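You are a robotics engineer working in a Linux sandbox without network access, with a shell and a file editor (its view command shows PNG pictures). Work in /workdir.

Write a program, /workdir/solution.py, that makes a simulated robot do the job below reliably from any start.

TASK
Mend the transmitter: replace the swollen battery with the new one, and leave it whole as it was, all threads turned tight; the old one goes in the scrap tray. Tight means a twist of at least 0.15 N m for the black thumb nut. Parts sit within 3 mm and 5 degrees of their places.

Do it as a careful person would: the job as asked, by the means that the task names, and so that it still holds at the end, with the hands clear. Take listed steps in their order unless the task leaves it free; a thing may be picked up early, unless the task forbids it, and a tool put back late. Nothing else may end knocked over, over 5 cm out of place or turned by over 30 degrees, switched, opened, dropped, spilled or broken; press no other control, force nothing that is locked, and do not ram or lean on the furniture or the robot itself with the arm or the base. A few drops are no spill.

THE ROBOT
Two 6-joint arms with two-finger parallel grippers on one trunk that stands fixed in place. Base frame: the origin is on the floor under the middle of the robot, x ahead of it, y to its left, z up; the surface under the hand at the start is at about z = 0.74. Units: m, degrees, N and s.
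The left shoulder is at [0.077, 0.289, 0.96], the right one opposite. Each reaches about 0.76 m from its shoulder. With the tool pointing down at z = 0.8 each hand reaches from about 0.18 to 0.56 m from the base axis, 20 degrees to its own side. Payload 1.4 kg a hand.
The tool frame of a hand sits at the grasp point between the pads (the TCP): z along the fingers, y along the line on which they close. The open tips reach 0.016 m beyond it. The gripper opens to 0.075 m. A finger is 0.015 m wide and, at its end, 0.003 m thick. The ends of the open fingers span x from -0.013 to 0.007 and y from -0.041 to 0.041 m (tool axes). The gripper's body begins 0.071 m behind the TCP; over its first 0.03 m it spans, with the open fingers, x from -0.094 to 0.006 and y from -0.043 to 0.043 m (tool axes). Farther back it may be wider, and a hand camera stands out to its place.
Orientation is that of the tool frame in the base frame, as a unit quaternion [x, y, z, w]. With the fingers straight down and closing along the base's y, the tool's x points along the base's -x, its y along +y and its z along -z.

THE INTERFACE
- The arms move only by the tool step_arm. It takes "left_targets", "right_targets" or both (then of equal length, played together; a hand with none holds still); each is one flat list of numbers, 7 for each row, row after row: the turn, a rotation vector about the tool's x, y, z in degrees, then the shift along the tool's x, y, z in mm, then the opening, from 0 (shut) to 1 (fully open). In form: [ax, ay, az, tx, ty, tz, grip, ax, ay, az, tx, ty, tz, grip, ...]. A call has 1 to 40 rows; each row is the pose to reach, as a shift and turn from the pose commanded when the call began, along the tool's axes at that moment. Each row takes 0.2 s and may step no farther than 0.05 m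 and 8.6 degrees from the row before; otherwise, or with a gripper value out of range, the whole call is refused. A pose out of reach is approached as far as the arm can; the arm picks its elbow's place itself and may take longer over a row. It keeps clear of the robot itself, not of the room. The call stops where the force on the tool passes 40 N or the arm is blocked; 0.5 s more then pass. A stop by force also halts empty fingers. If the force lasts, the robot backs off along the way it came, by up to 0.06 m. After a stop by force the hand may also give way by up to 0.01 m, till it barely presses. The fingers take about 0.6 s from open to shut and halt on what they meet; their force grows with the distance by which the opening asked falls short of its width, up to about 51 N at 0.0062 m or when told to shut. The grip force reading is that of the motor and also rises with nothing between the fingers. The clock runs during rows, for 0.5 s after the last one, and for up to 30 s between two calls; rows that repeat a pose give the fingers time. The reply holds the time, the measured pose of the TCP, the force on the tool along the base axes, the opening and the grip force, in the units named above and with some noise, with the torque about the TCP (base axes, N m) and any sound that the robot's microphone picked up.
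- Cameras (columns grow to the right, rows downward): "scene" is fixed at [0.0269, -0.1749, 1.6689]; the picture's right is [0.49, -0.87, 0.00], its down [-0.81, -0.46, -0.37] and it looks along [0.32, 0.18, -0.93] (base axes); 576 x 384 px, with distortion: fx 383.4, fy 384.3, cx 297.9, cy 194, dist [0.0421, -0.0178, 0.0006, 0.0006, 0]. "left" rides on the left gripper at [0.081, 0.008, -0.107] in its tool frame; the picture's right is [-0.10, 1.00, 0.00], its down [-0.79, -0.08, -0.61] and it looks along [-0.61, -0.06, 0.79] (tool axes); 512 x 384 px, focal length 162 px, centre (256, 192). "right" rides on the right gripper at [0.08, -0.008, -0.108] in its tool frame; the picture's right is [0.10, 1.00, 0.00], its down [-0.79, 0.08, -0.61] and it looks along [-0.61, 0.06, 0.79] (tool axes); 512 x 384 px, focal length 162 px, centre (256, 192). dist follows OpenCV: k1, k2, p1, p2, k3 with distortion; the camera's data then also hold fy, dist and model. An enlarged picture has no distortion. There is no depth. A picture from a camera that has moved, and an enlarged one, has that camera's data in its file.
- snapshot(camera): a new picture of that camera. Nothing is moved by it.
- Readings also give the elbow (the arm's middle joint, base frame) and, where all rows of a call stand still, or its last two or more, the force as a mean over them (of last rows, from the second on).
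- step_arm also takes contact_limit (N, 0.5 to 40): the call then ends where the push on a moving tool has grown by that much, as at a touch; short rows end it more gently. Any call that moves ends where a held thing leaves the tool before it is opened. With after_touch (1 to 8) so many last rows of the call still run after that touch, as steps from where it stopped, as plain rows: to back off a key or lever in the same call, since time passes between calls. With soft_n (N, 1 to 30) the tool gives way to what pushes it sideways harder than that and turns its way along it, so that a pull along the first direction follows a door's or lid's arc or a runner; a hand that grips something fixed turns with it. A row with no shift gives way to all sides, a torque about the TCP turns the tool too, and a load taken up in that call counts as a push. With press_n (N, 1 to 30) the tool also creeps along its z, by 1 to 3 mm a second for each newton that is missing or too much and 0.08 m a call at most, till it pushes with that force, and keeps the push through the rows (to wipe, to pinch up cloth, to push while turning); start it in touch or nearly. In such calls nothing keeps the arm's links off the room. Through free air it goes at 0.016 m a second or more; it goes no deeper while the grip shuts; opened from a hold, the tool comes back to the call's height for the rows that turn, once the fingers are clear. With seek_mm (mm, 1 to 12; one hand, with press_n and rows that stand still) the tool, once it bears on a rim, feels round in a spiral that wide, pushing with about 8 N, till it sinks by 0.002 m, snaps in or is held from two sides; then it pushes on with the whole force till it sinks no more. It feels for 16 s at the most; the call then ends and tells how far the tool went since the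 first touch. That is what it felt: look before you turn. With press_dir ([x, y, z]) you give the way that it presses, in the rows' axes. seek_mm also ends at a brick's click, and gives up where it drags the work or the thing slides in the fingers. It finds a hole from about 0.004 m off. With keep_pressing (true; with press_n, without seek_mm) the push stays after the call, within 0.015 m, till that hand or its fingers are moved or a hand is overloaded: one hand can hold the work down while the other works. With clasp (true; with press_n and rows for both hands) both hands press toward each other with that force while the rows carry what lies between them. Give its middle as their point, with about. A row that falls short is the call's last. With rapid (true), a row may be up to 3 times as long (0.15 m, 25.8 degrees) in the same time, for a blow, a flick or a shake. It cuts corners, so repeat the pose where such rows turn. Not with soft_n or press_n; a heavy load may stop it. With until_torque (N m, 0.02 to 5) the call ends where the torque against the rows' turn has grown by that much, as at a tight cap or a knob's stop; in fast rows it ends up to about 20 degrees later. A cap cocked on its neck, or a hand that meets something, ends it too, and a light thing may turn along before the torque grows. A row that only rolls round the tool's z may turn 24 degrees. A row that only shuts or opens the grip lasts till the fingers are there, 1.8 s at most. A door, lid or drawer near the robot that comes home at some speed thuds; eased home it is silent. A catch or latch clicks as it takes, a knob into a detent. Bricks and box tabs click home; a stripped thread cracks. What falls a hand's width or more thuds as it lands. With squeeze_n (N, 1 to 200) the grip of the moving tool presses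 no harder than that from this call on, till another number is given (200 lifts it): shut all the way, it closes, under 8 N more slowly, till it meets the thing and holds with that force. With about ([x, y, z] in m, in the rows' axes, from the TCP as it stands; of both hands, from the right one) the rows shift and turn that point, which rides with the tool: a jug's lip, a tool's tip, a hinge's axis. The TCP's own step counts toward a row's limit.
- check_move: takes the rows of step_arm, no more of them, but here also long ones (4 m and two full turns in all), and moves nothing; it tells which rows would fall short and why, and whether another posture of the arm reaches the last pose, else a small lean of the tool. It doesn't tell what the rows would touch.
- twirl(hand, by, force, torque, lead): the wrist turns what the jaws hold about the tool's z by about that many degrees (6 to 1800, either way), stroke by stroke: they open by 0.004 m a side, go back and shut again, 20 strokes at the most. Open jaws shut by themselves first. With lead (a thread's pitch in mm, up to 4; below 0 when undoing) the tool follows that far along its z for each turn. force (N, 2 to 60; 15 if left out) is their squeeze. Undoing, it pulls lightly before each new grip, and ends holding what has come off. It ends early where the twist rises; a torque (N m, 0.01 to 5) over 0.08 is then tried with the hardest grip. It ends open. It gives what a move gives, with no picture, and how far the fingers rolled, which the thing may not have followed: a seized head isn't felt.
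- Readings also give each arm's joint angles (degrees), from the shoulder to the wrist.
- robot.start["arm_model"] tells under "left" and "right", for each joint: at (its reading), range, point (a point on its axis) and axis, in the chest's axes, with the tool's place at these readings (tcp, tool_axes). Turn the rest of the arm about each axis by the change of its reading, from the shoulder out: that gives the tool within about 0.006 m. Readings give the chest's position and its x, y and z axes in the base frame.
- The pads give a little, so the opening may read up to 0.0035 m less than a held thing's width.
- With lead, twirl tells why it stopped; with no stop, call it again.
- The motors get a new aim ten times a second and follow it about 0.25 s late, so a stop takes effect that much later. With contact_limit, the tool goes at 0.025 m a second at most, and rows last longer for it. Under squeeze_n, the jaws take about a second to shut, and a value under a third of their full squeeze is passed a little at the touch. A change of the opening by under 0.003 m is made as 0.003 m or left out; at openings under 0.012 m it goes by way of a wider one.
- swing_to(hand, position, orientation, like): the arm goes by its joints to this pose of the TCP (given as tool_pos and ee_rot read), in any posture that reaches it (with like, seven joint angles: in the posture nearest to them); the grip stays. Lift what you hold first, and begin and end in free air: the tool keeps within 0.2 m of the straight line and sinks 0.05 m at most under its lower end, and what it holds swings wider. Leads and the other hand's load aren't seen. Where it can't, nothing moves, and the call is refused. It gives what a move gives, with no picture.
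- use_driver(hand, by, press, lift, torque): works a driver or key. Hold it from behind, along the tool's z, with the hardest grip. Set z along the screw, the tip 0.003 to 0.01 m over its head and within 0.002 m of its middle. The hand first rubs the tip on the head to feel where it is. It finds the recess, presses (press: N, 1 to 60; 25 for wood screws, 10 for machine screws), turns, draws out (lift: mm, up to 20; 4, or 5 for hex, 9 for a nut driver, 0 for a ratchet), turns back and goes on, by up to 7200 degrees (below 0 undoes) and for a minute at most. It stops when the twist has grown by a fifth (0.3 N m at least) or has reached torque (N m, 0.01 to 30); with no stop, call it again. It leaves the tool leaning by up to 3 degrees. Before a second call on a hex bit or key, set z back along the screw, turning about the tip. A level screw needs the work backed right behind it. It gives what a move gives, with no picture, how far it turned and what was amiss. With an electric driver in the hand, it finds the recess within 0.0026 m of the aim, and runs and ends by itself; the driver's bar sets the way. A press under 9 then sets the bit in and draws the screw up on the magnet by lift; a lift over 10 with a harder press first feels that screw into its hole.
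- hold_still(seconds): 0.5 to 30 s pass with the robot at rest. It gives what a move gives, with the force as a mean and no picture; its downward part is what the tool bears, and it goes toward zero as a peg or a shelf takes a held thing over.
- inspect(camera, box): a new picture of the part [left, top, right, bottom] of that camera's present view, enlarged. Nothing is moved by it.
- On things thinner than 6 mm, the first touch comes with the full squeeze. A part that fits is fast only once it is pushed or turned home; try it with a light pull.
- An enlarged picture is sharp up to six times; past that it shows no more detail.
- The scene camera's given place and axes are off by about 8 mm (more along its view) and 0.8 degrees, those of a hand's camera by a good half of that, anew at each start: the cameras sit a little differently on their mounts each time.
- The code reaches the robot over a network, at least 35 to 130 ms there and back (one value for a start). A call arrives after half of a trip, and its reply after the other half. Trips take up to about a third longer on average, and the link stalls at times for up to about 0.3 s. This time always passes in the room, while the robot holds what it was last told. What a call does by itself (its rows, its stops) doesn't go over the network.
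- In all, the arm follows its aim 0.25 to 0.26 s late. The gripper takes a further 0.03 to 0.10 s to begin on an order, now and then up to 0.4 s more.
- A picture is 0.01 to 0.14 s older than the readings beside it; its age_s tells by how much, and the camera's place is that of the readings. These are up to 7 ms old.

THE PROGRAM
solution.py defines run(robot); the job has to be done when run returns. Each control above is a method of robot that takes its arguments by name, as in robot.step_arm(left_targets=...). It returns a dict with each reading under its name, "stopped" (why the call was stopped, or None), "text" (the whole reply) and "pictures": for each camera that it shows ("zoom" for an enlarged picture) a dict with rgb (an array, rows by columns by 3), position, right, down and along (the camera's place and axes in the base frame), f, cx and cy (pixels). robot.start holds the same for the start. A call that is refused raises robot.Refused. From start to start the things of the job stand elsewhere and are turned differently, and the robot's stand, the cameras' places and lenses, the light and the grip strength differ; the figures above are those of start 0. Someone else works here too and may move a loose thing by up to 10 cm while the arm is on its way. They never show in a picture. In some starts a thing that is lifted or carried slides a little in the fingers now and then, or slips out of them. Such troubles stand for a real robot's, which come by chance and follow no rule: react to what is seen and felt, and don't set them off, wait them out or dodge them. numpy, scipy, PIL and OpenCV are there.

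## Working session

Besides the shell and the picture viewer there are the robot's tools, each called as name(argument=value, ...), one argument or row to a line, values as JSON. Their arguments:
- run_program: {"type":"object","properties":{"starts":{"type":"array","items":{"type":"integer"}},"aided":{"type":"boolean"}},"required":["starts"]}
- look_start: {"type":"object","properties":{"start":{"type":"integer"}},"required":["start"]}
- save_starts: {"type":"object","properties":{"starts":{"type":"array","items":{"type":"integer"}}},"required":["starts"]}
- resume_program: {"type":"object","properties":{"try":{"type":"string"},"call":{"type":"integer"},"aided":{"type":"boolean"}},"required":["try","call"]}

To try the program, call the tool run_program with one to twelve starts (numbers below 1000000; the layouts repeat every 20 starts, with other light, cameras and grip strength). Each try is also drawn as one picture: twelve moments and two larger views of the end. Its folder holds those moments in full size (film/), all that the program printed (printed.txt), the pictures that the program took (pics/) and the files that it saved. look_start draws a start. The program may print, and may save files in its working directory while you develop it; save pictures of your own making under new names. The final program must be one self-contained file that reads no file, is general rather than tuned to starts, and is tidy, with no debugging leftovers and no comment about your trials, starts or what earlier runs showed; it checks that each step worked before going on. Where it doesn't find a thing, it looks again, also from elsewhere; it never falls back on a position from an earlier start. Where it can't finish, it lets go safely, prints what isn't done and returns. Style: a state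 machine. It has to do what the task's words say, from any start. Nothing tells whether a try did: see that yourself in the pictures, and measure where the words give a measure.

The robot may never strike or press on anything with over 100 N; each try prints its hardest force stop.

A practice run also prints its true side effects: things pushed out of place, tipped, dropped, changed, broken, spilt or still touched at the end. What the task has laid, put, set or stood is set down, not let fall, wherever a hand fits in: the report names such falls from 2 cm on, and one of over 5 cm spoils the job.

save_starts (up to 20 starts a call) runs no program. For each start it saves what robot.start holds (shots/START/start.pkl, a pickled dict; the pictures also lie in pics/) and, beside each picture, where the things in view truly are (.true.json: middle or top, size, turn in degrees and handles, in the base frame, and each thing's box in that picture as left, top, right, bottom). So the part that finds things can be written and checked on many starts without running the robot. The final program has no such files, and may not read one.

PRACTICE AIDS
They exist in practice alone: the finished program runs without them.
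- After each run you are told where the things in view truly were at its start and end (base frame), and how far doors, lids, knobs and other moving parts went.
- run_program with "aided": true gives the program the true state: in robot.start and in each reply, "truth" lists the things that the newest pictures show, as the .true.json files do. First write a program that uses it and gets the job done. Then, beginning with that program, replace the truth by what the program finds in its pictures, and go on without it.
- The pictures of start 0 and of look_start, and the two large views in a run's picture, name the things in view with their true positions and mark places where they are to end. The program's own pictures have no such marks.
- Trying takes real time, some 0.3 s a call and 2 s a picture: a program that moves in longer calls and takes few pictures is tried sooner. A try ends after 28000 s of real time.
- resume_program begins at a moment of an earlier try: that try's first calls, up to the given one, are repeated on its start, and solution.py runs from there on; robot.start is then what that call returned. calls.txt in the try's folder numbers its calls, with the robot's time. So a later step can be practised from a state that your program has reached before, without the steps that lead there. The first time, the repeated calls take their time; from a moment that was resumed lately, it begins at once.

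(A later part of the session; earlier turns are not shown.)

```bash
cd /workdir && sed -n 620,1180p solution.py
```

```text
    def twist(self):
        """The torque against a clockwise turn of the hand, in N m."""
        return self.reply[self.side + '_wrist_torque'][2]

    def spin(self):
        """How far the upright hand is turned, anticlockwise."""
        return self.q[0] + self.q[5]

    # The fingers.

    def jaws(self, order, width, **options):
        """Give the fingers an order, with the arm at ease, and wait till they have come to that width."""
        aim = self.q + (self.aim - self.q).clip(*self.band)
        for _ in range(4):
            self.send([aim], [order], **options)
            if abs(self.width - width) < 1.8:
                break

    def open(self, width):
        self.jaws(width, width)

    def shut(self, thing):
        self.heard = ''
        self.jaws(0, thing.width_in_hand, squeeze_n=thing.squeeze)
        if abs(self.width - thing.width_in_hand) > 3:
            raise Trouble(f'the fingers have missed the {thing.name}')

    def has_lost_load(self):
        return self.load is not None and self.width < self.load.width_in_hand - 3.5

    # The camera.

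    def picture(self, points=None, margin=10):
        """The whole view, or the part that holds these points enlarged."""
        if points is None:
            return View(self.robot.snapshot(camera=self.side)['pictures'][self.side])
        P = apply(inv(self.eye), points)
        uv = P[:, :2] / np.maximum(P[:, 2:], 20) * 162 + (256, 192)
        low, high = (uv.min(0) - margin).clip(0, (512, 384)), (uv.max(0) + margin).clip(0, (512, 384))
        half = min(256, max((high[0] - low[0]) / 2, (high[1] - low[1]) * 2 / 3, 44)) * np.array([1, 0.75])
        middle = ((low + high) / 2).clip(half, (512, 384) - half)
        corners = [int(round(x)) for x in (*(middle - half), *(middle + half))]
        return View(self.robot.inspect(camera=self.side, box=corners)['pictures']['zoom'])

    def covers(self, thing=None):
        """What hides a thing from the camera: the hand and its load."""
        back = inv(self.mount)
        return [(hand_solids(self.width), back)] + ([(self.load.cover, back @ self.held)] if self.load not in (None, thing) else [])

    def calibrate(self):
        """Find where the camera truly sits from the outline of the fingers."""
        shape = finger_shape(self.width)
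        view = self.picture(apply(self.tool, shape.points), 16)
        T, quality = fit(view, shape, inv(self.mount), (), (15, 15, 15, 0.6, 0.6, 0.6), (40, 30, 20, 14, 10, 7, 5, 3, 3))
        if quality > self.mount_quality:
            self.mount, self.mount_quality = inv(T), quality


# ---------------------------------------------------------------- the things

STICKS, STUDS = [(-58, 16), (58, 16)], [(-62, -40), (62, -40)]
RIM = box(0, 0, 190, 130, 23.6, 4)
LUG = box(0, -2.5, 15, 14)
ANY = 99.0


def grasp(x, y, z, yaw, tilt=0, sideways=0):
    """The tool's pose with the fingertips at a point. A positive tilt lowers the camera."""
    return flat(x, y, z, yaw) @ pose(turn([sideways, 0, 0]) @ turn([0, -tilt, 0])) @ DOWN @ pose(None, (0, 0, -TIPS))


def turned(profile):
    """The corners of a round body with these radii at these heights."""
    return np.vstack([at_height(disc(0, 0, radius), z) for radius, z in profile])


def plate_shape():
    shape = Shape().loop(RIM, 5, WHITE, 4).loop(box(0, 27.9, 47.8, 33.8), 5, -LIGHT)
    shape.loop(box(0, -32, 43.2, 18.3), 5, -np.array([0, 0.3, 0.7]))
    for x in range(-18, 19, 6):
        shape.loop(box(x, -55, 1.85, 7.9), 5, -LIGHT, 4)
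    for x, y in STICKS:
        shape.loop(disc(x, y, 21.9), 5, -LIGHT)
    return shape.block(LUG, 5, 23)


def housing_shape():
    shape = Shape().loop(RIM, 34, WHITE, 4).loop(box(0, 0, 183.5, 123.6, 20.3, 4), 34, -LIGHT, 4)
    for x, y in STICKS:
        shape.body(-LIGHT, 3, at_height(box(x, y, 36, 36, 3, 2), 6.6, 26.8))
    for x, y, w, h in ((0, 63.5, 150, 2.5), (0, -63.5, 150, 2.5), (93.5, 0, 2.5, 90), (-93.5, 0, 2.5, 90)):
        shape.block(box(x, y, w, h), 0, 33.5)
    return shape


def board_shape():
    shape = Shape().loop(box(0, 0, 56.1, 117, 3, 2), 1.7, GREEN).loop(box(0, 28, 40.25, 26.3), 16, LIGHT, 2)
    return shape.block(box(0, 28, 45, 31), 2, 15.5).block(box(0, -32, 40, 16), 4, 18)


def battery_shape():
    return Shape().loop(box(0, 26.9, 33.2, 13.2), 18, RED, 2)


class Thing:
    """Something that is looked at. Its place is 'loose', 'seat', 'tray' or 'hand'."""

    middle = (0, 0)                   # of its outline
    doubt = (ANY, ANY, 8, 5, 5, ANY)  # of its pose before a look
    yaws = range(0, 360, 6)           # that look different
    patch_span = 16                   # how far its middle may be from that of its colour
    sight = 250                       # within which it shows how the camera leans
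    pose, place, spot = None, 'loose', None
    lie, lies = 0, (0,)               # by how much it is toppled, and may be
    righting = np.eye(4)              # its pose, over a level place, when it is let go there

    def lay(self, lie):
        self.lie = lie

    def is_itself(self, view, seen):
        """Whether what has its outline in a picture also has its colour."""
        return True

    def dots(self):
        """Points all over the underside."""
        axes = [middle + np.linspace(-size, size, size // 40 + 2) / 2 for middle, size in zip(self.middle, self.size)]
        return np.array(list(itertools.product(*axes, [0])))

    def corners(self, margin=0):
        return at_height(box(*self.middle, self.size[0] + 2 * margin, self.size[1] + 2 * margin), 0, self.size[2])

    def distance(self, T, points):
        """How far the points are from the outline of the thing at T."""
        beyond = np.abs(apply(inv(T), points)[..., :2] - self.middle) - np.array(self.size[:2]) / 2
        return np.linalg.norm(beyond.clip(0), axis=-1)


class Tray(Thing):
    name, size, floor = 'scrap tray', (130, 110, 28), 4
    colour, patch, patch_span = 'red', (14000, 14), 30    # area and height of what shows that colour
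    shape = Shape().body(RED, 4, at_height(box(0, 0, 130, 110, 8), 0, 28)).block(box(0, 0, 104, 114), -2, 4)    # hides the label's edge
    doubt, yaws, sight = (ANY, ANY, 8, 1.5, 1.5, ANY), range(0, 180, 6), 0


class Part(Thing):
    """Something that is handled. It has a seat in the transmitter and engages `entry` above it."""

    place, fast, squeeze, snaps = 'seat', True, 30, False
    play = 0.7                        # how far its keys may miss their marks as it goes in
    sunk, slack = 0, 3                # how high it rests before it is made fast, and how much higher it may seem
    lead_in = (0, 0, 45)              # from where, off its seat, the camera sees past it
    hover, presses = 4.5, 0           # how high over its entry it is aligned; how often it was pressed
    doubt_in_hand = (5, 5, 5, 5, 5, 5)
    grasps, far_grasps = [], []       # each with its cost; the latter serve only to bring it within reach
    slants = [(20, 0, 0), (-20, 0, 0), (0, 20, 0), (0, -20, 0)]    # how it may lean on something after a fall

    def __init__(self, name, x=0, y=0):
        self.name, self.seat = name, flat(x, y, self.level)
        self.cover = [solid(self.corners())]


class Round(Part):
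    keys, slants, sight = np.zeros((1, 3)), [], 0
    doubt_in_hand, opening, play, hover = (1, 1, 1.5, 1, 1, 0.1), 38, 0.5, 3.5

    def __init__(self, *arguments):
        super().__init__(*arguments)
        self.lay(0)

    def lay(self, lie):
        """Take the form of the upright or the toppled part. Its frame stays level; it topples towards x."""
        T = pose(turn([0, lie, 0])) @ flat(0, 0, -self.size[2] / 2)
        middle = -apply(T, np.vstack(self.upright.bodies[0][2]))[:, 2].min()
        self.lie, self.shape = lie, Shape().add(self.upright, raised(T, middle))
        self.cover = [solid(piece) for piece in self.shape.bodies[0][2]]
        self.doubt, self.yaws = ((ANY, ANY, 3, 1, 2, ANY), range(0, 360, 12)) if lie % 180 else ((ANY, ANY, 3, 1, 1, 0.1), (0,))
        from_above = [grasp(0, 0, 0, yaw) for yaw in range(0, 360, 180 if lie % 180 else 30)]
        if lie:
            self.grasps = [(grasp((4 - middle) * np.tan(np.radians(abs(tilt))), 0, 4, yaw, tilt), 0) for yaw, tilt in ((0, -30), (180, 42))]
            self.far_grasps = [(grip, 25) for grip in from_above]
            self.righting = pose(turn([0, -72, 0]), (0, 0, 17)) @ flat(0, 0, -middle)
        else:
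            self.grasps, self.far_grasps, self.righting = [(grip, 0) for grip in from_above], [], np.eye(4)


class Knob(Round):
    size, level, entry, width_in_hand = (25, 25, 18), 41, 11, 23.5
    colour, patch, lies = 'blue', (700, 12), (0, 83, 180)
    upright = Shape().body(BLUE, 1.5, turned([(11.35, 0), (11.35, 15.5)]), turned([(12.5, 15.5), (12.5, 16.5), (9.5, 18)]))
    upright.loop(disc(0, 0, 3)[::-1], 0, -LIGHT).block(disc(0, 0, 10), 0.3, 15)
    sunk, slack, snaps, ground, squeeze, forces = 1, 4, True, -2, 25, (8, 14, 20, 26)


class Nut(Round):
    size, level, entry, width_in_hand = (23, 23, 14), 39, 13, 21.2
    colour, patch, lies = 'black', (550, 9), (0, 90)
    upright = Shape().body(-LIGHT, 1.5, turned([(11.15, 3.8), (11.15, 13)]), turned([(6, 0), (6, 3.8)]))
    sunk, slack, squeeze, full_turn, turned = 4.8, 3.5, 28, 2200, 0


class Plate(Part):
    size, level, entry, width_in_hand, opening, squeeze = (190, 130, 23), 34, 18, 15.3, 30, 200
    colour, patch, patch_span = 'white', (18000, 5), 45
    shape, keys = plate_shape(), at_height(STUDS, 0)
    grasps, lead_in, slack = [(grasp(0, -2.5, 9.5, 90, 20), 0)], (0, 30, 45), 4.5

    def __init__(self, name):
        super().__init__(name)
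        self.cover = [solid(at_height(RIM * 1.015, -0.5, 5.5))]


class Board(Part):
    size, level, entry, width_in_hand, opening = (56, 117, 18), 26, 8, 45.3, 58
    colour, patch, patch_span = 'green', (3500, 2), 30
    shape, keys = board_shape(), at_height([(12, -53), (-22, 53)], 0)
    grasps = [(grasp(0, 28, 4 + tilt / 8, 90, tilt), tilt / 4) for tilt in (0, 8, 16)]


class Pad(Part):
    size, level, entry, width_in_hand, opening, squeeze = (46, 24, 17), 27.7, 5, 42.9, 56, 10
    colour, patch = 'orange', (1200, 10)
    shape = Shape().body(ORANGE, 2, at_height(box(0, 0, 46.3, 24.25), 0, 3.5), at_height(box(0, 0, 40, 15, 1), 3.5, 15.3))
    doubt, yaws, sight = (ANY, ANY, 2, 2, 2, ANY), range(0, 180, 6), 0
    keys = at_height(box(0, 0, 46, 24), 0)
    grasps = [(grasp(0, 0, 6, yaw, tilt), tilt / 4) for yaw in (90, 270) for tilt in (0, 15)]


class Battery(Part):
    size, level, entry, width_in_hand, opening = (36, 70, 18), 5, 8, 36, 52
    grasps = [(grasp(0, 0, 5 + abs(tilt) / 10, yaw, tilt), abs(tilt) / 4) for yaw in (90, 270) for tilt in (-12, 0, 12, 24)]
    keys, snaps, ground, play, sunk = at_height(box(0, 0, 26, 50), 0), True, 0, 0.85, 1
    forces = (16, 22, 28)
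    far_grasps = [(grasp(0, -way * y, 7, 90 * way, tilt), tilt / 3) for way in (1, -1) for y, tilt in ((8, 28), (14, 33), (20, 37), (22, 42))]
    far_grasps += [(grasp(0, 0, 8 + tilt / 15, yaw, tilt, sideways), 20 + tilt / 4) for yaw in (90, 270) for tilt in (0, 12, 24) for sideways in (-14, 14)]

    def is_itself(self, view, seen):
        face = view.project(apply(seen, at_height(disc(0, -8, 13), 18)))
        return (sample(view.mask('green').astype(np.float32), face[None]).mean() > 0.1) == (self.colour == 'green')


class NewBattery(Battery):
    colour, patch, place, fast, squeeze = 'green', (2400, 14), 'loose', False, 200
    shape = battery_shape().body(LEAF, 2, np.vstack([at_height(box(0, 0, 34, 68), 0, 18), at_height(box(0, 0, 36, 70, 1.5, 1), 1, 17)]))


class OldBattery(Battery):
    colour, patch, patch_span = 'red', (420, 18), 34
    shape = battery_shape().loop(box(0, 0, 36, 70, 1.5, 1), 17, BEIGE, 3).loop(disc(0, -19.9, 11.2) * (1, 0.91), 19.3, -LIGHT)


class Transmitter(Thing):
    name, size, middle = 'transmitter', (194, 205, 59), (0, 37.5)
    colour, patch, patch_span = 'orange', (800, 42), 42
    housing = housing_shape()
    posts = [solid(at_height(box(x, y, 6, 6), 0, 52)) for x, y in STICKS + STUDS]
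    posts += [solid(at_height(box(x, y, 36, 36), 0, 27)) for x, y in STICKS] + [solid(at_height(box(x, 102, 12, 76), 0, 26)) for x in (-40, 40)]
    width_in_hand, opening, squeeze, cover = 14.8, 30, 200, []
    grasps = [(grasp(0, -2.5, 43.5, yaw, tilt), tilt / 4) for yaw in range(0, 360, 90) for tilt in (0, 10, 20, 30)]

    def __init__(self):
        self.knobs = [Knob('stick knob', *xy) for xy in STICKS]
        self.nuts = [Nut('thumb nut', *xy) for xy in STUDS]
        self.plate, self.board, self.pad = Plate('face plate'), Board('screen board'), Pad('key pad', 0, -32)
        self.old, self.new = OldBattery('swollen battery'), NewBattery('new battery')
        self.parts = self.knobs + self.nuts + [self.plate, self.pad, self.board, self.old, self.new]

    @property
    def shape(self):
        if self.plate.place != 'seat':
            shape = Shape().add(self.housing, np.eye(4))
            return shape.add(self.board.shape, self.board.seat) if self.board.place == 'seat' else shape
        shape = Shape().add(self.plate.shape, self.plate.seat)
        shape.solids += [part.cover[0] @ inv(part.seat) for part in self.knobs + self.nuts if part.place == 'seat']
        return shape

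    @property
    def solids(self):
        return self.shape.solids + self.posts + [solid(at_height(RIM, 0, 39))] * (self.plate.place == 'seat')

    def clearance(self, points):
        """How far a set of points keeps from the transmitter as it now is."""
        points = apply(inv(self.pose), points)
        return np.min([(points @ planes[:, :3].T + planes[:, 3]).max(-1) for planes in self.solids], 0).min(-1)


class Top:
    """A map of the table's top in cells of 10 mm, each judged from the nearest view of it."""

    CELLS = np.stack(np.meshgrid(np.arange(0, 1000, 10), np.arange(-800, 810, 10), TABLE, indexing='ij'), -1)[:, :, 0]

    def __init__(self):
        self.range = np.full(self.CELLS.shape[:2], 900.0)
        self.bare, self.white = np.zeros((2, *self.range.shape), bool)
        self.to_edge, self.to_tall = self.range.copy(), self.range.copy()

    def note(self, view, eye, covers, transmitter):
        points = apply(inv(eye), self.CELLS)
        distance = np.linalg.norm(points, axis=2)
        seen = view.shows(points.reshape(-1, 3), covers).reshape(distance.shape) & (distance < self.range)
        u, v = view.project(points[seen]).round().astype(int).T
        self.range[seen], self.bare[seen], self.white[seen] = distance[seen], view.mask('table')[v, u], view.mask('white')[v, u]
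        self.white[transmitter.plate.distance(transmitter.pose, self.CELLS) < 50] = False
        _, patches, stats, _ = cv2.connectedComponentsWithStats(cv2.morphologyEx(self.bare.astype(np.uint8), cv2.MORPH_OPEN, np.ones((5, 5))))
        top = self.hull(np.isin(patches, 1 + np.flatnonzero(stats[1:, 4] > 150))) * (self.CELLS[..., 0] > MOUNT[0] - 10)
        tall = cv2.morphologyEx((self.white * top).astype(np.uint8), cv2.MORPH_CLOSE, np.ones((7, 7))) * ~self.bare
        tall = cv2.morphologyEx(tall, cv2.MORPH_OPEN, np.ones((5, 5)))
        self.to_edge, self.to_tall = (10 * cv2.distanceTransform(free, cv2.DIST_L2, 5).clip(0, 90) for free in (top, 1 - tall))

    @staticmethod
    def hull(mask):
        filled = np.zeros(mask.shape, np.uint8)
        return cv2.fillConvexPoly(filled, cv2.convexHull(cv2.findNonZero(mask.astype(np.uint8))), 1) if mask.any() else filled

    @staticmethod
    def at(field, points):
        i, j = np.moveaxis((points[..., :2] / 10 + (0.5, 80.5)).astype(int).clip(0, np.array(field.shape) - 1), -1, 0)
        return field[i, j]

    def clear(self, points):
        """Whether a set of points keeps off what is tall."""
        return self.at(self.to_tall, points).min(-1) > 15

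    def bears(self, points):
        return (self.at(self.to_edge, points) > 0) & (self.at(self.to_tall, points) > 0)

    def block(self, points):
        """Lay nothing more at these points."""
        near = np.linalg.norm(self.CELLS[:, :, None] - points, axis=3).min(2) < 20
        self.to_edge[near] = 1


# ---------------------------------------------------------------- the job

CRUISE = TABLE + 105
POSTS = (55, 15, -25)                    # bearings from which an arm looks over the table
STROKE = np.linspace(-114, 114, 13)      # the hand's turn on a nut, anticlockwise
SURE = 0.6                               # the share of a thing's edges that must fit
TIGHT = 0.27                             # N m; the twist given to a nut, with a margin


def back(distance):
    return pose(None, (0, 0, -distance))


def down(force):
    return 0, 0, -force, 0, 0, 0


class Scene:
    """What is known of the things, and how it is brought up to date."""

    def __init__(self, robot):
        self.top = Top()
        self.arms = [Arm(robot, side, self.top) for side in ('left', 'right')]
        self.body, self.tray = Transmitter(), Tray()
        self.active, self.worker, self.failed = self.arms[1], None, []

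    def others(self, *apart):
        """What stands on the table."""
        return [thing for thing in (self.body, self.tray, *self.body.parts)
                if thing.place == 'loose' and thing.pose is not None and thing not in apart]

    def use(self, arm):
        """Only one arm is out over the table at a time."""
        if self.active not in (arm, None):
            self.active.travel(self.active.post(25, 230, 220), CRUISE + 30)
        self.active = arm

    def measure(self, arm, thing, guess, doubt, span=0, yaws=(0,), view=None):
        """The pose of a thing near the guess, in the camera's frame, and how well it fits. Its twin does not count."""
        view = view or arm.picture(apply(guess, thing.corners(span)), 6)
        shape, covers = thing.shape, arm.covers(thing)
        if isinstance(thing, Round) and thing.place == 'loose' and span < 40 and not self.inside(guess):
            covers.append((self.body.solids, inv(arm.eye) @ self.body.pose))
        guess = inv(arm.eye) @ guess
        seen, quality = locate(view, shape, guess, covers, doubt, span, yaws)
        mistaken = thing is not arm.load and (self.twin_at(thing, arm.eye @ seen) or not thing.is_itself(view, seen))
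        return seen, 0 if mistaken else quality

    def twin_at(self, thing, T):
        return any(type(other) is type(thing) and other is not thing and gap(other.pose, T) < 15 for other in self.body.parts)

    def accept(self, arm, thing, seen):
        """Note where a thing was seen. If it lies flat on the table, it also shows how the camera leans."""
        T = arm.eye @ seen
        if thing is self.body or (seen[2, 3] < thing.sight and abs(T[2, 3] - TABLE) < 12 and tilt_of(T) < 7 and not self.inside(T)):
            arm.level(seen, TABLE)
            T = flat(*(arm.eye @ seen)[:3, 3], yaw_of(arm.eye @ seen))
        elif thing is self.tray:
            T = flat(*T[:2, 3], TABLE, yaw_of(T))
        thing.pose = T
        for part in self.body.parts:
            if thing is self.body and part.place == 'seat':
                part.pose = T @ part.seat

    def inside(self, T):
        """The transmitter or the tray, if T lies over one of them."""
        if self.body.pose is not None and self.body.plate.distance(self.body.pose, T[:3, 3]) == 0:
            return self.body
        if self.tray.pose is not None and self.tray.distance(self.tray.pose, T[:3, 3]) == 0:
            return self.tray

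    def look(self, arm, thing, span=0):
        """Measure a thing near where it was, and once more over a wider span if it fits poorly."""
        best = None, SURE
        for span in (span, span + 25):
            if best[1] < 0.75:
                yaws = (0, -6, 6) if span > 12 and len(thing.yaws) > 1 else (0,)
                best = max(best, self.measure(arm, thing, thing.pose, thing.doubt, span, yaws), key=lambda found: found[1])
        if best[0] is not None:
            self.accept(arm, thing, best[0])
        return best[0] is not None

    def see(self, arm, thing, span=0):
        if not self.look(arm, thing, span):
            raise Trouble(f'the {thing.name} is not where it was')

    def track(self, arm):
        """Follow the transmitter through a small move. False if the load hides too much of it."""
        body, covers = self.body, arm.covers()
        view, guess = arm.picture(apply(body.pose, body.corners()), 6), inv(arm.eye) @ body.pose
        seen, quality = fit(view, body.shape.seen_from(inv(guess)[:3, 3]), guess, covers, (ANY, ANY, 1, 0.1, 0.1, ANY), (9, 7, 5, 3, 3))
        if quality > 0.36:
            self.accept(arm, body, seen)
        return quality > 0.36

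    def see_load(self, arm, doubt=None):
        """Measure how the load sits in the fingers, where it may have slid. False if it is not made out."""
        part = arm.load
        for doubt, span in ((doubt or part.doubt_in_hand, 0), ((ANY, ANY, 8, 10, 10, part.doubt[5]), 12)):
            seen, quality = self.measure(arm, part, arm.tool @ arm.held, doubt, span)
            if quality > 0.52:
                arm.held = arm.mount @ seen
                return True
        return False

    def overlook(self, thing, arm=None):
        """Look at a thing from above, with that arm or the nearer one."""
        arm = arm or min(self.arms, key=lambda arm: np.linalg.norm(arm.base[:2] - thing.pose[:2, 3]))
        self.use(arm)
        above = flat(*thing.pose[:3, 3], arm.bearing(thing.pose)) @ grasp(25, 0, 115, 0)
        arm.travel(arm.drawn_in(above[None])[0], CRUISE)
        if thing is not self.body or not self.look(arm, thing, 40):
            self.search(arm, thing)

    def make_out(self, arm, thing, place, span):
        """Fit a thing, however it may lie, to an enlarged picture of a place."""
        eye, height = arm.eye, thing.patch[1]
        view = arm.picture(place + at_height(disc(0, 0, span + 0.45 * max(thing.size)), -height, 10), 4)
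        low, high = (flat(*(place + (eye[:3, 3] - place) * rise / (eye[2, 3] - place[2]) - (0, 0, height))) for rise in (0, 28))
        guesses, steepest = [low], 12
        if isinstance(thing, Part) and thing.pose is not None and span < 100:
            guesses, steepest = [low, high] + [high @ pose(turn(slant)) for slant in thing.slants], 45
        best = SURE, None, thing.lie
        for lie, guess in itertools.product(thing.lies, guesses):
            if best[0] > 0.88:
                break
            thing.lay(lie)
            for yaws in np.array_split(thing.yaws, 2 if lie % 180 else 1):    # on its side it looks much the same both ways
                seen, quality = self.measure(arm, thing, guess, (ANY, ANY, 15, *thing.doubt[3:]), span, yaws, view)
                quality -= 0.06 * (lie > 0)
                if quality > best[0] and tilt_of(eye @ seen) < steepest and abs((eye @ seen - guess)[2, 3]) < 55:
                    best = quality, seen, lie
        thing.lay(best[2])
        if best[1] is not None:
            self.accept(arm, thing, best[1])
        return best[1] is not None

    def spot(self, arm, view, thing, within=700):
        """Look closely at each patch in a wide view that could be the thing."""
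        eye, (area, height), places = arm.eye, thing.patch, []
        for ray, size in view.blobs(thing.colour):
            way = eye[:3, :3] @ ray
            depth = (TABLE + height - eye[2, 3]) / min(way[2], -1e-3)
            place = eye[:3, 3] + depth * way
            if (depth * np.linalg.norm(way) < within and 0.3 < size * depth ** 2 / abs(way[2]) / area < 3
                    and self.top.bears(place) and not self.twin_at(thing, pose(None, place))):
                places.append(place)
        places.sort(key=lambda place: np.linalg.norm(place - (eye if thing.pose is None else thing.pose)[:3, 3]))
        return any(self.make_out(arm, thing, place, thing.patch_span) for place in places[:4])

    def seek(self, arm, thing):
        """Look for a thing by its colour, then by its outline round where it was."""
        view = arm.picture()
        if self.spot(arm, view, thing):
            return True
        if thing.pose is None:
            return False
        place = np.append(thing.pose[:2, 3], TABLE + thing.patch[1])
        return view.shows(apply(inv(arm.eye), place[None]))[0] and any(self.make_out(arm, thing, place, span) for span in (45, 110))

    def search(self, arm, thing):
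        """Look for a thing from here, then from all the posts of both arms."""
        if self.seek(arm, thing):
            return
        for seeker in sorted(self.arms, key=lambda other: other is not arm):
            self.use(seeker)
            for bearing in sorted(POSTS, key=lambda bearing: 0 if thing.pose is None else gap(seeker.post(bearing), thing.pose)):
                seeker.travel(seeker.post(bearing), CRUISE + 30)
                if self.seek(seeker, thing):
                    return
        raise Trouble(f'the {thing.name} is nowhere to be seen')

    def survey(self):
        """Look over the table with both hands, find the things and draw the map."""
        views, nearest = [], {thing: 800 for thing in (self.body, self.tray, self.body.new)}
        for arm in self.arms:
            self.use(arm)
            arm.calibrate()
            levelled = False
            for bearing in POSTS:
                arm.travel(arm.post(bearing), CRUISE + 30)
                if arm.mount_quality < 0.85:
                    arm.calibrate()
                view = arm.picture()
                views.append((arm, arm.read, view))
                for thing, distance in nearest.items():
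                    first = thing is self.body and not levelled
                    if self.spot(arm, view, thing, 800 if first else 0.85 * distance):
                        nearest[thing], levelled = np.linalg.norm((thing.pose - arm.eye)[:3, 3]), levelled or first
        for thing in nearest:
            if thing.pose is None:
                self.search(self.active, thing)
        for arm, read, view in views:
            eye = arm.true(read) @ arm.mount
            self.top.note(view, eye, arm.covers(), self.body)


class Planner(Scene):
    """Chooses arms, grasps and places by what they cost."""

    def strain(self, arm, tools, *apart):
        """The cost of working at each tool pose: infinite where the joints or the hand lack room."""
        spare = np.minimum(arm.spare(tools), arm.spare(tools @ back(30)))
        points = apply(tools, hand_points(50))
        clear = (spare > 4) & self.top.clear(points) & (points[..., 4:, 2] > TABLE + 10).all(-1)
        clear &= (self.top.bears(points) | (np.abs(points[..., 1]) < 560)).all(-1)
        off_mount = np.maximum(points[..., 0] - MOUNT[0], points[..., 2] - MOUNT[1])
        clear &= (off_mount[..., :-4].min(-1) > 5) & (off_mount[..., -2:].min(-1) > -2)
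        cost = 100 / spare.clip(4, 25) + (45 - off_mount.min(-1)).clip(0) / 5
        for thing in self.others(*apart):
            room = np.maximum(thing.distance(thing.pose, points) - 6, points[..., 2] - TABLE - thing.size[2] - 4).min(-1)
            cost = cost + np.where(room > 0, 0, np.inf if thing is self.body else 60 - 5 * room)
        return np.where(clear, cost, np.inf)

    def crowding(self, thing, poses):
        """The cost of laying a thing at each pose: infinite where it has no room."""
        points = apply(poses, thing.dots())
        room = np.minimum(Top.at(self.top.to_edge, points) - 20, Top.at(self.top.to_tall, points) - 10)
        taken = [(other, other.pose) for other in self.others(thing)]
        taken += [(part, part.spot) for part in self.body.parts if part is not thing and part.spot is not None]
        for other, T in taken:
            room = np.minimum(room, other.distance(T, points))
        room = room.min(-1)
        return np.where(room > 14, (28 - room).clip(0), np.inf)

    def spots(self, arm, part):
        """The free poses of a part on the table near an arm, and their costs."""
        cells = Top.CELLS[::2, ::2].reshape(-1, 3)
        radius = np.linalg.norm(cells[:, :2] - arm.base[:2], axis=1)
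        x, y, z = cells[(radius > 240) & (radius < 540)].T
```

```bash
cd /workdir && sed -n 1180,1480p solution.py
```

```text
        x, y, z = cells[(radius > 240) & (radius < 540)].T
        poses = flat(x[:, None], y[:, None], TABLE, np.arange(0, 360, 30)).reshape(-1, 4, 4)
        costs = self.crowding(part, poses)
        return poses[costs < np.inf], costs[costs < np.inf]

    def goals(self, arm, part, to):
        """The poses at which a part may end, and their costs."""
        if to == 'table':
            poses, costs = self.spots(arm, part)
            other, = (other for other in self.arms if other is not arm)
            shared = (540 - np.linalg.norm(poses[:, :2, 3] - other.base[:2], axis=1)).clip(0)
            return poses @ part.righting, costs + gap(poses, self.body.pose) / 25 + shared / 12
        if to == 'tray':
            return flat(*self.tray.pose[:2, 3], TABLE + self.tray.floor, np.arange(0, 360, 15)), np.zeros(24)
        turns = np.arange(0, 360, 30) if isinstance(part, Round) else np.zeros(1)
        return self.body.pose @ part.seat @ flat(0, 0, 0, turns), 0 * turns

    def puts(self, arm, part, to, goals, grip):
        """The cost of putting the part at each goal with this grasp."""
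        poses, costs = goals
        host = {'seat': self.body, 'tray': self.tray}.get(to)
        return costs + self.strain(arm, poses @ grip, part, host) * (2 if to == 'seat' else 1)

    def picks(self, arm, part, grasps):
        """The grasps that the arm can take on the part, the cheapest first. One that has failed costs more."""
        grips, costs = map(np.array, zip(*grasps))
        tools = part.pose @ grips
        costs = costs + self.strain(arm, tools, part, self.body, self.inside(part.pose))
        if part.place == 'loose' and part is not self.body:
            room = self.body.clearance(apply(raised(tools, 14), hand_points(part.opening)))
            costs += np.where(room > -3, 6 * (9 - room).clip(0), np.inf)
        for failed in self.failed:
            costs += 8 * (np.abs(tools - failed) < (0.3, 0.3, 0.3, 25)).all((1, 2))
        return [(costs[k], grips[k]) for k in costs.argsort() if costs[k] < np.inf]

    def choose(self, part, to):
        """The arm, grasp, destination and goals for an errand, or for its first leg if it needs two."""
        arms = self.arms if isinstance(part, Battery) else [self.worker]
        ends = {arm: self.goals(arm, part, to) for arm in arms}
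        grasps = part.grasps + part.far_grasps * (part.place == 'loose')
        options = [(np.inf,)]
        for arm in arms:
            for cost, grip in self.picks(arm, part, part.grasps if to == 'seat' else grasps)[:3 if to == 'table' else None]:
                options.append((cost + self.puts(arm, part, to, ends[arm], grip).min(initial=np.inf), arm, grip, to, ends[arm]))
        if min(option[0] for option in options) > (30 if to != 'table' else 1000):
            lasts = [(arm, grip, cost + self.puts(arm, part, to, ends[arm], grip).min(initial=np.inf)) for arm in arms for grip, cost in part.grasps]
            for arm in self.arms:
                picks = self.picks(arm, part, grasps)[:3]
                if picks:
                    poses, costs = self.spots(arm, part)
                    seconds = [cost + self.strain(second, poses @ grip, part) for second, grip, cost in lasts if cost < np.inf]
                    goals = poses, costs + np.min(seconds + [costs + np.inf], 0) + gap(poses, part.pose) / 100
                    options += [(10 + cost + self.puts(arm, part, 'table', goals, grip).min(initial=np.inf), arm, grip, 'table', goals) for cost, grip in picks]
        cost, *plan = min(options, key=lambda option: option[0])
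        if cost == np.inf:
            raise Trouble(f'no way is seen to bring the {part.name} to the {to}')
        return plan

    def labour(self, arm, poses):
        """The worst strain of the work on the transmitter at each pose."""
        worst = []
        for part in (self.body.plate, self.body.board, self.body.old):
            worst.append(np.min([self.strain(arm, poses @ part.seat @ grip, *self.others()) for grip, _ in part.grasps[:4]], 0))
        for part in self.body.knobs + self.body.nuts:
            seats = poses @ part.seat
            turns = [flat(*np.moveaxis(seats[..., :3, 3], -1, 0), arm.bearing(seats) + yaw) @ grasp(0, 0, 6, 0) for yaw in (-75, 0, 75)]
            strains = [self.strain(arm, tools, *self.others()) for tools in turns]
            worst.append(np.max(strains, 0) if isinstance(part, Nut) else np.min(strains, 0))
        return np.max(worst, 0)

    def workplace(self):
        """The arm that is to do the work, and where the transmitter has to stand for it."""
        body = self.body
        strains = [(min(self.labour(arm, body.pose), 1000) + 8 * (self.worker not in (arm, None)), arm) for arm in self.arms]
        strain, arm = min(strains, key=lambda option: option[0])
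        if strain < 11 or not all(nut.fast for nut in body.nuts):
            return arm, body.pose
        x, y, yaw = (axis.ravel() for axis in np.meshgrid(np.arange(-200, 101, 20), np.arange(-200, 201, 20), np.arange(-60, 61, 15)))
        poses, halfway = (flat(body.pose[0, 3] + k * x, body.pose[1, 3] + k * y, TABLE, yaw_of(body.pose) + k * yaw) for k in (1, 0.5))
        costs = self.crowding(body, poses) / 2 + np.hypot(x, y) / 12 + np.abs(yaw) / 8
        free = (costs < np.inf) & (self.crowding(body, halfway) <= max(14, self.crowding(body, body.pose)))
        poses, costs, options = poses[free], costs[free], [(3 * strain + 20, arm, body.pose)]
        for arm in self.arms:
            for cost, grip in self.picks(arm, body, body.grasps)[:2] * len(poses[:1]):
                total = cost + costs + 3 * self.labour(arm, poses) + self.strain(arm, poses @ grip, body)
                options.append((total.min(), arm, poses[total.argmin()]))
        cost, arm, goal = min(options, key=lambda option: option[0])
        return arm, goal

    def reserve(self):
        """Keep places for the big parts before the small ones are laid down."""
        for part in (self.body.plate, self.body.board):
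            goals = self.goals(self.worker, part, 'table')
            costs = self.puts(self.worker, part, 'table', goals, part.grasps[0][0])
            if part.place == 'seat' and costs.min(initial=np.inf) < np.inf:
                part.spot = goals[0][costs.argmin()]


class Job(Planner):
    """The state machine: each state is a method that returns the next one."""

    def __init__(self, robot):
        super().__init__(robot)
        self.home = self.bench = None
        self.arm = self.part = self.to = self.grip = self.targets = self.goal = self.route = None
        self.troubles = self.errands = 0

    def run(self, state):
        while state:
            try:
                state = state()
            except Exception as trouble:
                print(f'{state.__name__}: {trouble}')
                self.troubles += 1
                state = self.report if state == self.finish else self.recover if self.troubles < 20 else self.finish

    def to_do(self):
        """The parts that are still to be handled, in order, each with the place it is to go to."""
        body, errands = self.body, [(part, 'table') for part in self.body.parts if part.lie]
        layers = body.knobs + body.nuts + [body.plate, body.board]
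        if body.old.place != 'tray' or not body.new.fast:
            errands += [(part, 'table') for part in body.parts if part.place == 'loose' and part.pose is not None and self.inside(part.pose) is body and part is not body.old]
            errands += [(part, 'table') for part in layers if part.place == 'seat']
            errands += [(body.old, 'tray')] * (body.old.place != 'tray')
        return errands + [(part, 'seat') for part in [body.new, body.board, body.pad, body.plate] + body.nuts + body.knobs if not part.fast]

    # Before and after the work.

    def prepare(self):
        self.survey()
        self.overlook(self.body)
        return self.arrange

    def arrange(self):
        """Choose the arm for the work. If the transmitter has to be moved for it, note where it belongs."""
        self.body.plate.spot = self.body.board.spot = None
        self.worker, self.bench = self.workplace()
        if self.bench is self.body.pose:
            return self.lay_out
        if self.home is None:
            self.home = self.body.pose
        return self.slide

    def slide(self):
        """Take the transmitter by its lug and slide it to the bench, bearing half of its weight."""
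        arm, body = self.worker, self.body
        self.use(arm)
        options = [(cost + self.strain(arm, self.bench @ grip, body), grip) for cost, grip in self.picks(arm, body, body.grasps)]
        cost, grip = min(options + [(np.inf, None)], key=lambda option: option[0])
        if cost == np.inf:
            raise Trouble('the lug is out of reach')
        arm.grip = body.opening
        arm.travel(body.pose @ grip @ back(45), CRUISE)
        self.see(arm, body, 30)
        self.reach(arm, body, grip, 14)
        for _ in range(3):
            goal = self.bench @ inv(body.pose) @ arm.tool
            way = (goal - arm.tool)[:2, 3]
            arm.move(goal, 7, push=(*(3 * way / np.linalg.norm(way)), 3, 0, 0, 0))
            body.pose = arm.tool @ inv(grip)
            self.see(arm, body, 10)
            if gap(body.pose, self.bench) < 10:
                break
        arm.open(body.opening)
        arm.move(arm.tool @ back(45))
        self.see(arm, body, 10)
        return self.lay_out if self.to_do() else self.finish

    def lay_out(self):
        self.bench = self.body.pose
        self.reserve()
        return self.plan

    def finish(self):
        """Lay down whatever is held, and take the hands away."""
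        arm = self.active
        if arm.load:
            arm.touch_down(300)
            arm.load.place, arm.load = 'loose', None
        arm.open(min(OPEN, arm.width + 12))
        self.use(None)
        return self.report

    def report(self):
        for part, to in self.to_do():
            print(f'Not done: the {part.name} is still to go to the {to}.')
        if not self.to_do():
            print('The battery is changed and the transmitter is whole.')

    def recover(self):
        """Get clear of the work, and see how things stand."""
        arm, part, lost = self.active, self.part, self.active.has_lost_load()
        if lost:
            part.place, part.pose, arm.load = 'loose', flat(*(arm.tool @ arm.held)[:2, 3], TABLE), None
        if not arm.load:
            arm.open(min(OPEN, max(arm.grip, arm.width + 12, 50 * lost)))
        arm.move(arm.drawn_in(raised(arm.tool, max(0, CRUISE - arm.tool[2, 3]))[None])[0], 10)
        if self.worker is None:
            return self.prepare
        if arm.load:
            poses, costs = self.spots(arm, part)
            self.to, self.targets = 'table', (poses, costs + gap(poses, arm.tool) / 25)
            return self.carry
        if not lost:
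            self.overlook(self.body, self.worker)
        return self.find if part is not None and part.place == 'loose' else self.plan

    def find(self):
        """Find the part anew, and see from above how it lies."""
        self.search(self.active, self.part)
        self.overlook(self.part)
        return self.plan

    # Fetching a part.

    def plan(self):
        self.errands += 1
        if self.errands > 60 or (not self.to_do() and self.home is None):
            return self.finish
        if not self.to_do():
            self.bench = self.home
            moved = gap(self.body.pose, self.home) > 30 or abs(yaw_of(inv(self.home) @ self.body.pose)) > 15
            return self.slide if moved else self.finish
        if gap(self.body.pose, self.bench) > 45:
            return self.arrange
        self.part, to = self.to_do()[0]
        self.arm, self.grip, self.to, self.targets = self.choose(self.part, to)
        self.route = None
        return self.approach

    def approach(self):
        arm, part, before = self.arm, self.part, self.part.pose
        self.use(arm)
        arm.grip = part.opening
        self.failed.append(part.pose @ self.grip)
        arm.travel(arm.drawn_in((part.pose @ self.grip @ back(part.size[2] + 25))[None])[0], CRUISE)
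        thing = self.body if part.place == 'seat' else part
        if not self.look(arm, thing, 30):
            self.search(arm, thing)
            return self.plan
        self.failed.pop()
        if gap(before, part.pose) > 25 or arm.spare(part.pose @ self.grip) < 4:
            return self.plan
        if part.place == 'seat' and isinstance(part, Nut):
            arm.move(part.pose @ self.grip @ back(5), 10)
            return self.screw if self.to == 'seat' else self.unscrew
        if part.place == 'seat' and part.snaps:
            return self.regrip if self.to == 'seat' else self.pry if part.fast else self.pick
        return self.pick

    def reach(self, arm, thing, grip, above, ground=None):
        """Lower the open fingers round a thing from that far above, to the ground if its height is given, and shut them."""
        self.failed.append(thing.pose @ grip)
        arm.move(thing.pose @ grip @ back(above + 4), 12)
        self.see(arm, self.body if thing.place == 'seat' else thing)
        goal = thing.pose @ grip
        arm.settle(goal @ back(above + 4), 1.5)
        if ground is not None:
            goal = raised(goal, ground + 4 - apply(grip, (0, 0, TIPS))[2])
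        arm.move(goal, 6)
        arm.settle(goal, 1.2)
        if ground is not None and not arm.touch_down(12):
            raise Trouble(f'the fingers meet no ground beside the {thing.name}')
        arm.shut(thing)
        self.failed.pop()

    def take(self, T):
        """Note that the fingers hold the part, which is at T."""
        arm, part = self.arm, self.part
        arm.load, arm.held, part.place, part.fast = part, inv(arm.tool) @ T, 'hand', False

    def pick(self):
        arm, part = self.arm, self.part
        if isinstance(part, Round):
            self.reach(arm, part, self.grip, part.size[2], 0)
            self.take(arm.tool @ inv(self.grip))
            self.see_load(arm, (5, 1, 0.3, 1, 1, 0.1))
        else:
            self.reach(arm, part, self.grip, part.size[2])
            self.take(part.pose)
        return self.lift

    def lift(self):
        arm, part = self.arm, self.part
        host = self.inside(arm.tool @ arm.held)
        arm.move(raised(arm.tool, part.entry + 8), 4)
        self.see_load(arm)
        if host is self.body and part.snaps:
            self.see(arm, self.body, 6)
            if self.offset(arm.tool @ arm.held)[2, 3] < 4:
                arm.touch_down(40)
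                arm.load, part.place, part.fast = None, 'seat', True
                raise Trouble(f'the {part.name} sticks in the housing')
        return self.carry

    def pry(self):
        """Lever a part out of its push fit: the fingertips bear on the transmitter, so that it stays down."""
        arm, part = self.arm, self.part
        self.reach(arm, part, self.grip @ pose(None, (5, 0, 0)), part.size[2], part.ground)
        start, held = arm.tool, inv(arm.tool) @ part.pose
        for tilt in (3, 7, 12, 18):
```

```bash
cd /workdir && sed -n 1480,1760p solution.py
```

```text
        for tilt in (3, 7, 12, 18):
            if 'pop' not in arm.heard:
                arm.move(start @ pose(None, (-5, 0, 0)) @ pose(turn([0, -tilt, 0])) @ pose(None, (5, 0, 0)), push=down(3))
        if 'pop' not in arm.heard:
            raise Trouble(f'the {part.name} does not come out')
        arm.move(raised(arm.tool, 5))
        self.take(flat(*(arm.tool @ held)[:3, 3], yaw_of(part.pose)))
        return self.lift

    def stroke(self, way):
        """The joints for one turn of the hand on the nut, corrected by a look at both ends and the middle."""
        arm, nut, routes = self.arm, self.part, []
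        yaws = arm.bearing(nut.pose) + way * STROKE

        def poses(yaws):
            return flat(*nut.pose[:3, 3], yaws) @ grasp(0, 0, 5, 0)

        for k in (12, 6, 0):
            arm.go(arm.route(poses(np.linspace(arm.spin(), yaws[k], 8))), learn=0.3, rapid=True)
            self.see(arm, self.body, 6)
            routes.append(arm.route(poses(yaws)))
        weights = [np.interp(np.arange(13), (0, 6, 12), row) for row in np.eye(3)[::-1]]
        return list(np.einsum('rk,rkj->kj', weights, routes))

    def grip_nut(self, way):
        """Take the nut at the start of a stroke. The stroke is measured anew when the nut has strayed from it."""
        arm, nut = self.arm, self.part
        if self.route is not None:
            arm.go(self.route[::-1][np.abs(np.array(self.route)[::-1, 5] - arm.q[5]).argmin():], rapid=True)
            self.see(arm, self.body, 6)
        if self.route is None or gap(arm.true(arm.forward(self.route[0])), nut.pose) > 2.5:
            self.route = self.stroke(way)
        if gap(arm.tool, nut.pose) > 2.5:
            arm.settle(arm.true(arm.forward(self.route[0])), 2)
        arm.shut(nut)

    def unscrew(self):
        """One stroke. From the turn on where the thread may end, a light lift tells whether the nut is free."""
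        arm, nut = self.arm, self.part
        self.grip_nut(1)
        start = arm.spin()
        whole = arm.send(arm.aims_for(self.route[1:]), rapid=True)
        nut.turned += arm.spin() - start
        if whole and nut.turned > nut.full_turn:
            self.see(arm, self.body, 6)
            low = arm.tool[2, 3]
            arm.move(raised(arm.tool, 6), 3)
            self.see(arm, self.body, 6)
            rise = arm.tool[2, 3] - low
            if rise > 3:
                nut.turned = nut.full_turn
                self.take(raised(nut.pose, nut.sunk + rise))
                return self.lift
            arm.go(self.route[-1:])
        arm.open(nut.opening)
        if nut.turned > 2 * nut.full_turn:
            raise Trouble('the nut does not come off')
        return self.unscrew

    # Delivering it.

    def carry(self):
        arm, part = self.arm, self.part
        self.use(arm)
        poses, costs = self.targets
        if self.to == 'table' and part.spot is not None and self.puts(arm, part, 'table', (part.spot, 0), inv(arm.held)) < np.inf:
            poses, costs = part.spot[None], np.zeros(1)
        costs = self.puts(arm, part, self.to, (poses, costs), inv(arm.held)) + np.abs(arm.joints_for(poses @ inv(arm.held))[:, 5] - arm.q[5]) / 40
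        if costs.min(initial=np.inf) == np.inf:
            raise Trouble(f'the {part.name} cannot be brought to the {self.to} in this grasp')
        self.goal = poses[costs.argmin()].copy()
        above = self.goal @ pose(None, part.lead_in) if self.to == 'seat' else raised(self.goal, 35)
        arm.travel(arm.drawn_in((above @ inv(arm.held))[None])[0], CRUISE)
        self.see_load(arm)
        host = {'seat': self.body, 'tray': self.tray}.get(self.to)
        if host:
            before = host.pose
            if not self.look(arm, host, 30):
                self.search(arm, host)
            if gap(before, host.pose) > 25 or self.active is not arm or gap(arm.tool @ arm.held, above) > 100:
                self.targets = self.goals(arm, part, self.to)
                return self.carry
        return self.insert if self.to == 'seat' else self.set_down

    def set_down(self):
        arm, part = self.arm, self.part
        if self.to == 'tray':
            self.goal[:2, 3] = self.tray.pose[:2, 3]
        arm.move(raised(self.goal, 7) @ inv(arm.held), 10)
        if not arm.touch_down(30):
            raise Trouble(f'the {part.name} meets no ground')
        if (arm.tool @ arm.held)[2, 3] > self.goal[2, 3] + (15 if self.to == 'tray' else 10):
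            self.top.block(apply(self.goal, part.dots()))
            part.spot = None
            raise Trouble(f'something lies under the {part.name}')
        return self.release

    def offset(self, T):
        """The part's pose T in the frame of its seat; a round part may be turned any way."""
        T = inv(self.body.pose @ self.part.seat) @ T
        return T @ flat(0, 0, 0, -yaw_of(T)) if isinstance(self.part, Round) else T

    def above_seat(self, height):
        """The tool's pose that holds the load at that height over its seat."""
        arm, seat = self.arm, self.body.pose @ self.part.seat
        yaw = yaw_of(inv(seat) @ arm.tool @ arm.held) if isinstance(self.part, Round) else 0
        return seat @ flat(0, 0, height, yaw) @ inv(arm.held)

    def heights(self):
        """How high the load's keys are over the level at which they engage."""
        return apply(self.offset(self.arm.tool @ self.arm.held), self.part.keys)[:, 2] - self.part.entry

    def misses(self, q):
        """Where the load's keys would pass that level in a dip from the joints q, counted from their marks."""
        arm, part = self.arm, self.part
        high, low = (apply(self.offset(arm.true(arm.forward(q + (0, dip, 0, 0, 0, 0))) @ arm.held), part.keys) for dip in (0, 0.5))
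        return (high + (low - high) * (high[:, 2:] - part.entry) / (high - low)[:, 2:] - part.keys)[:, :2]

    def align(self, bias):
        """Bring the load just over its seat. The last millimetres are the wrist's, a joint at a time where that will do."""
        arm, part = self.arm, self.part
        for _ in range(14):
            if not self.track(arm):
                self.see(arm, self.body, 10)
            miss, heights = self.misses(arm.q) - bias, self.heights()
            if np.abs(miss).max() > 4 or tilt_of(self.offset(arm.tool @ arm.held)) > 1.6 or not 0.4 < heights.min() / part.hover < 1.8:
                arm.move(self.above_seat(part.entry + part.hover), 6, learn=0.3)
                arm.creep(np.zeros(6))
            elif np.linalg.norm(miss, axis=1).max() < part.play:
                return
            else:
                steps = np.diag([0.1, 0.1, 0.4]) @ np.eye(6)[3:]
                effects = np.array([(self.misses(arm.q + step) - bias - miss).ravel() for step in steps])
                shares = np.linalg.lstsq(effects.T, -miss.ravel(), rcond=None)[0]
                gains = np.abs(shares) * np.abs(effects).max(1)
                arm.creep(0.7 * (shares * (gains >= min(0.6 * part.play, gains.max()))) @ steps)
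        if np.abs(self.misses(arm.q)).max() > 6:
            raise Trouble(f'the {part.name} cannot be brought over its seat')

    def insert(self):
        """Dip the load at its seat till it goes in; each new attempt aims a little differently."""
        arm, part = self.arm, self.part
        arm.move(self.above_seat(part.entry + 10), 10, learn=0.3)
        for attempt in range(10):
            if not self.see_load(arm):
                raise Trouble(f'the {part.name} is not made out in the fingers')
            self.align(turn([0, 0, 137.5 * attempt])[:2, 0] * 0.45 * np.sqrt(max(0, attempt - 1)))
            arm.dip(self.heights().max() + 3.5)
            self.see_load(arm)
            self.track(arm)
            if self.heights().max() < -1 and np.abs(self.misses(arm.q)).max() < 5:
                arm.move(self.above_seat(max(part.entry - 6, part.sunk + 1)), 3)
                for _ in range(3):
                    arm.touch_down(part.entry + 3)
                    self.track(arm)
                    if self.offset(arm.tool @ arm.held)[2, 3] < part.sunk + part.slack:
                        return self.press if part.snaps else self.release
            sight, error = (arm.tool @ arm.held - arm.eye)[:3, 3], self.heights()[0] - 0.5
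            if isinstance(part, Round) and 1 < abs(error) < 6:    # it stands on its pin, which shows how far it is from the camera
                arm.held = inv(arm.tool) @ pose(None, -sight * error / sight[2]) @ arm.tool @ arm.held
            arm.move(raised(arm.tool, part.hover - self.heights().min()), 4)
            arm.creep(np.zeros(6))
        raise Trouble(f'the {part.name} does not go in')

    def regrip(self):
        """Take hold anew of a part that lies in its seat but has not snapped."""
        self.reach(self.arm, self.part, raised(self.grip, 3), self.part.size[2])
        self.take(self.part.pose)
        return self.press

    def press(self):
        """Push a part home, harder each time, till its snap is heard."""
        arm, part = self.arm, self.part
        for force in part.forces:
            if 'snap' not in arm.heard:
                arm.press(force)
        part.presses += 1
        part.fast = 'snap' in arm.heard or part.presses > 3
        self.failed += [arm.tool] * (not part.fast)
        return self.release

    def release(self):
        arm, part = self.arm, self.part
        part.pose, arm.load, part.spot = arm.tool @ arm.held, None, None
        arm.open(part.opening)
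        part.place = 'seat' if part.fast else 'loose'
        arm.move(arm.tool @ back(part.size[2] + 12), 10)
        if part.lie:
            return self.find
        if not part.fast:
            self.review(part)
        return self.plan

    def seating(self, part, expected):
        """How high over its seat the camera finds a part; infinite if it is not in line with it."""
        arm, seat = self.arm, self.body.pose @ part.seat
        seen, quality = self.measure(arm, part, raised(seat, expected), (2, 2, 2, 1, 1, part.doubt[5]), 3)
        if quality < SURE:
            return np.inf
        off, eye = inv(seat) @ arm.eye @ seen, (inv(seat) @ arm.eye)[:3, 3]
        place, ray = off[:3, 3], off[:3, 3] - eye
        if part.size[0] < 30:    # the distance of a small thing is unsure, its direction is not
            place, off = place - ray * (place[:2] @ ray[:2]) / (ray[:2] @ ray[:2]), off @ flat(0, 0, 0, -yaw_of(off))
        return place[2] if np.linalg.norm(place[:2]) < 3 and np.linalg.norm(turn_of(off)) < 4 else np.inf

    def review(self, part):
        """Look where a part has come to lie, and name its place."""
        arm, body = self.arm, self.body
        if self.inside(part.pose) is body:
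            relative = inv(body.pose) @ part.pose
            if part is not body.plate:
                self.see(arm, body)
            part.pose = body.pose @ relative
            if abs(self.seating(part, part.sunk) - part.sunk) < part.slack:
                part.place, part.pose = 'seat', body.pose @ part.seat
                part.fast = not part.snaps and not isinstance(part, Nut)
                if part is body.board and body.pad.fast and self.seating(body.pad, 0) > body.pad.slack:
                    body.pad.place, body.pad.fast = 'loose', False
                return
        self.see(arm, part, 6)
        if self.inside(part.pose) is self.tray:
            part.place = 'tray'

    def screw(self):
        """One quick stroke, as long as the thread has that much left."""
        arm, nut = self.arm, self.part
        if nut.turned < np.ptp(STROKE) + 100:
            return self.tighten
        self.grip_nut(-1)
        start = arm.spin()
        whole = arm.send(arm.aims_for(self.route[1:], down(2)), rapid=True, until_torque=0.18)
        nut.turned += arm.spin() - start
        bears = not whole or arm.twist() > 0.18
        arm.open(nut.opening)
        return self.tighten if bears else self.screw

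    def tighten(self):
        """One slow stroke, in shorter steps once the nut bears, till the wrist feels it tight."""
        arm, nut = self.arm, self.part
        self.grip_nut(-1)
        start, route, k, twists = arm.spin(), np.array(self.route).T, 0, [0, 0]
        while k < len(STROKE) - 1 and np.mean(twists[-2:]) < TIGHT:
            k += 1 if twists[-1] < 0.1 else 0.3
            if not arm.send(arm.aims_for([np.array([np.interp(k, range(len(STROKE)), joint) for joint in route])], down(3))):
                break
            twists.append(arm.twist())
        nut.turned += arm.spin() - start
        arm.open(nut.opening)
        if np.mean(twists[-2:]) >= TIGHT:
            return self.check_nut
        if nut.turned < -nut.full_turn:
            nut.turned = nut.full_turn
            raise Trouble('the nut does not get tight')
        return self.screw

    def check_nut(self):
        """A tight nut must be down on the plate, and the plate down on the housing."""
        arm, nut = self.arm, self.part
        arm.move(arm.tool @ back(20), 10)
        self.see(arm, self.body, 6)
        if self.seating(nut, 0) > 3:
            raise Trouble('the nut is not down on the plate')
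        nut.fast = True
        if nut.turned > 700:
            self.body.new.fast = False
            raise Trouble('the plate stands too high, so the transmitter is opened again')
        nut.turned = 0
        return self.plan


def run(robot):
    job = Job(robot)
    job.run(job.prepare)
```

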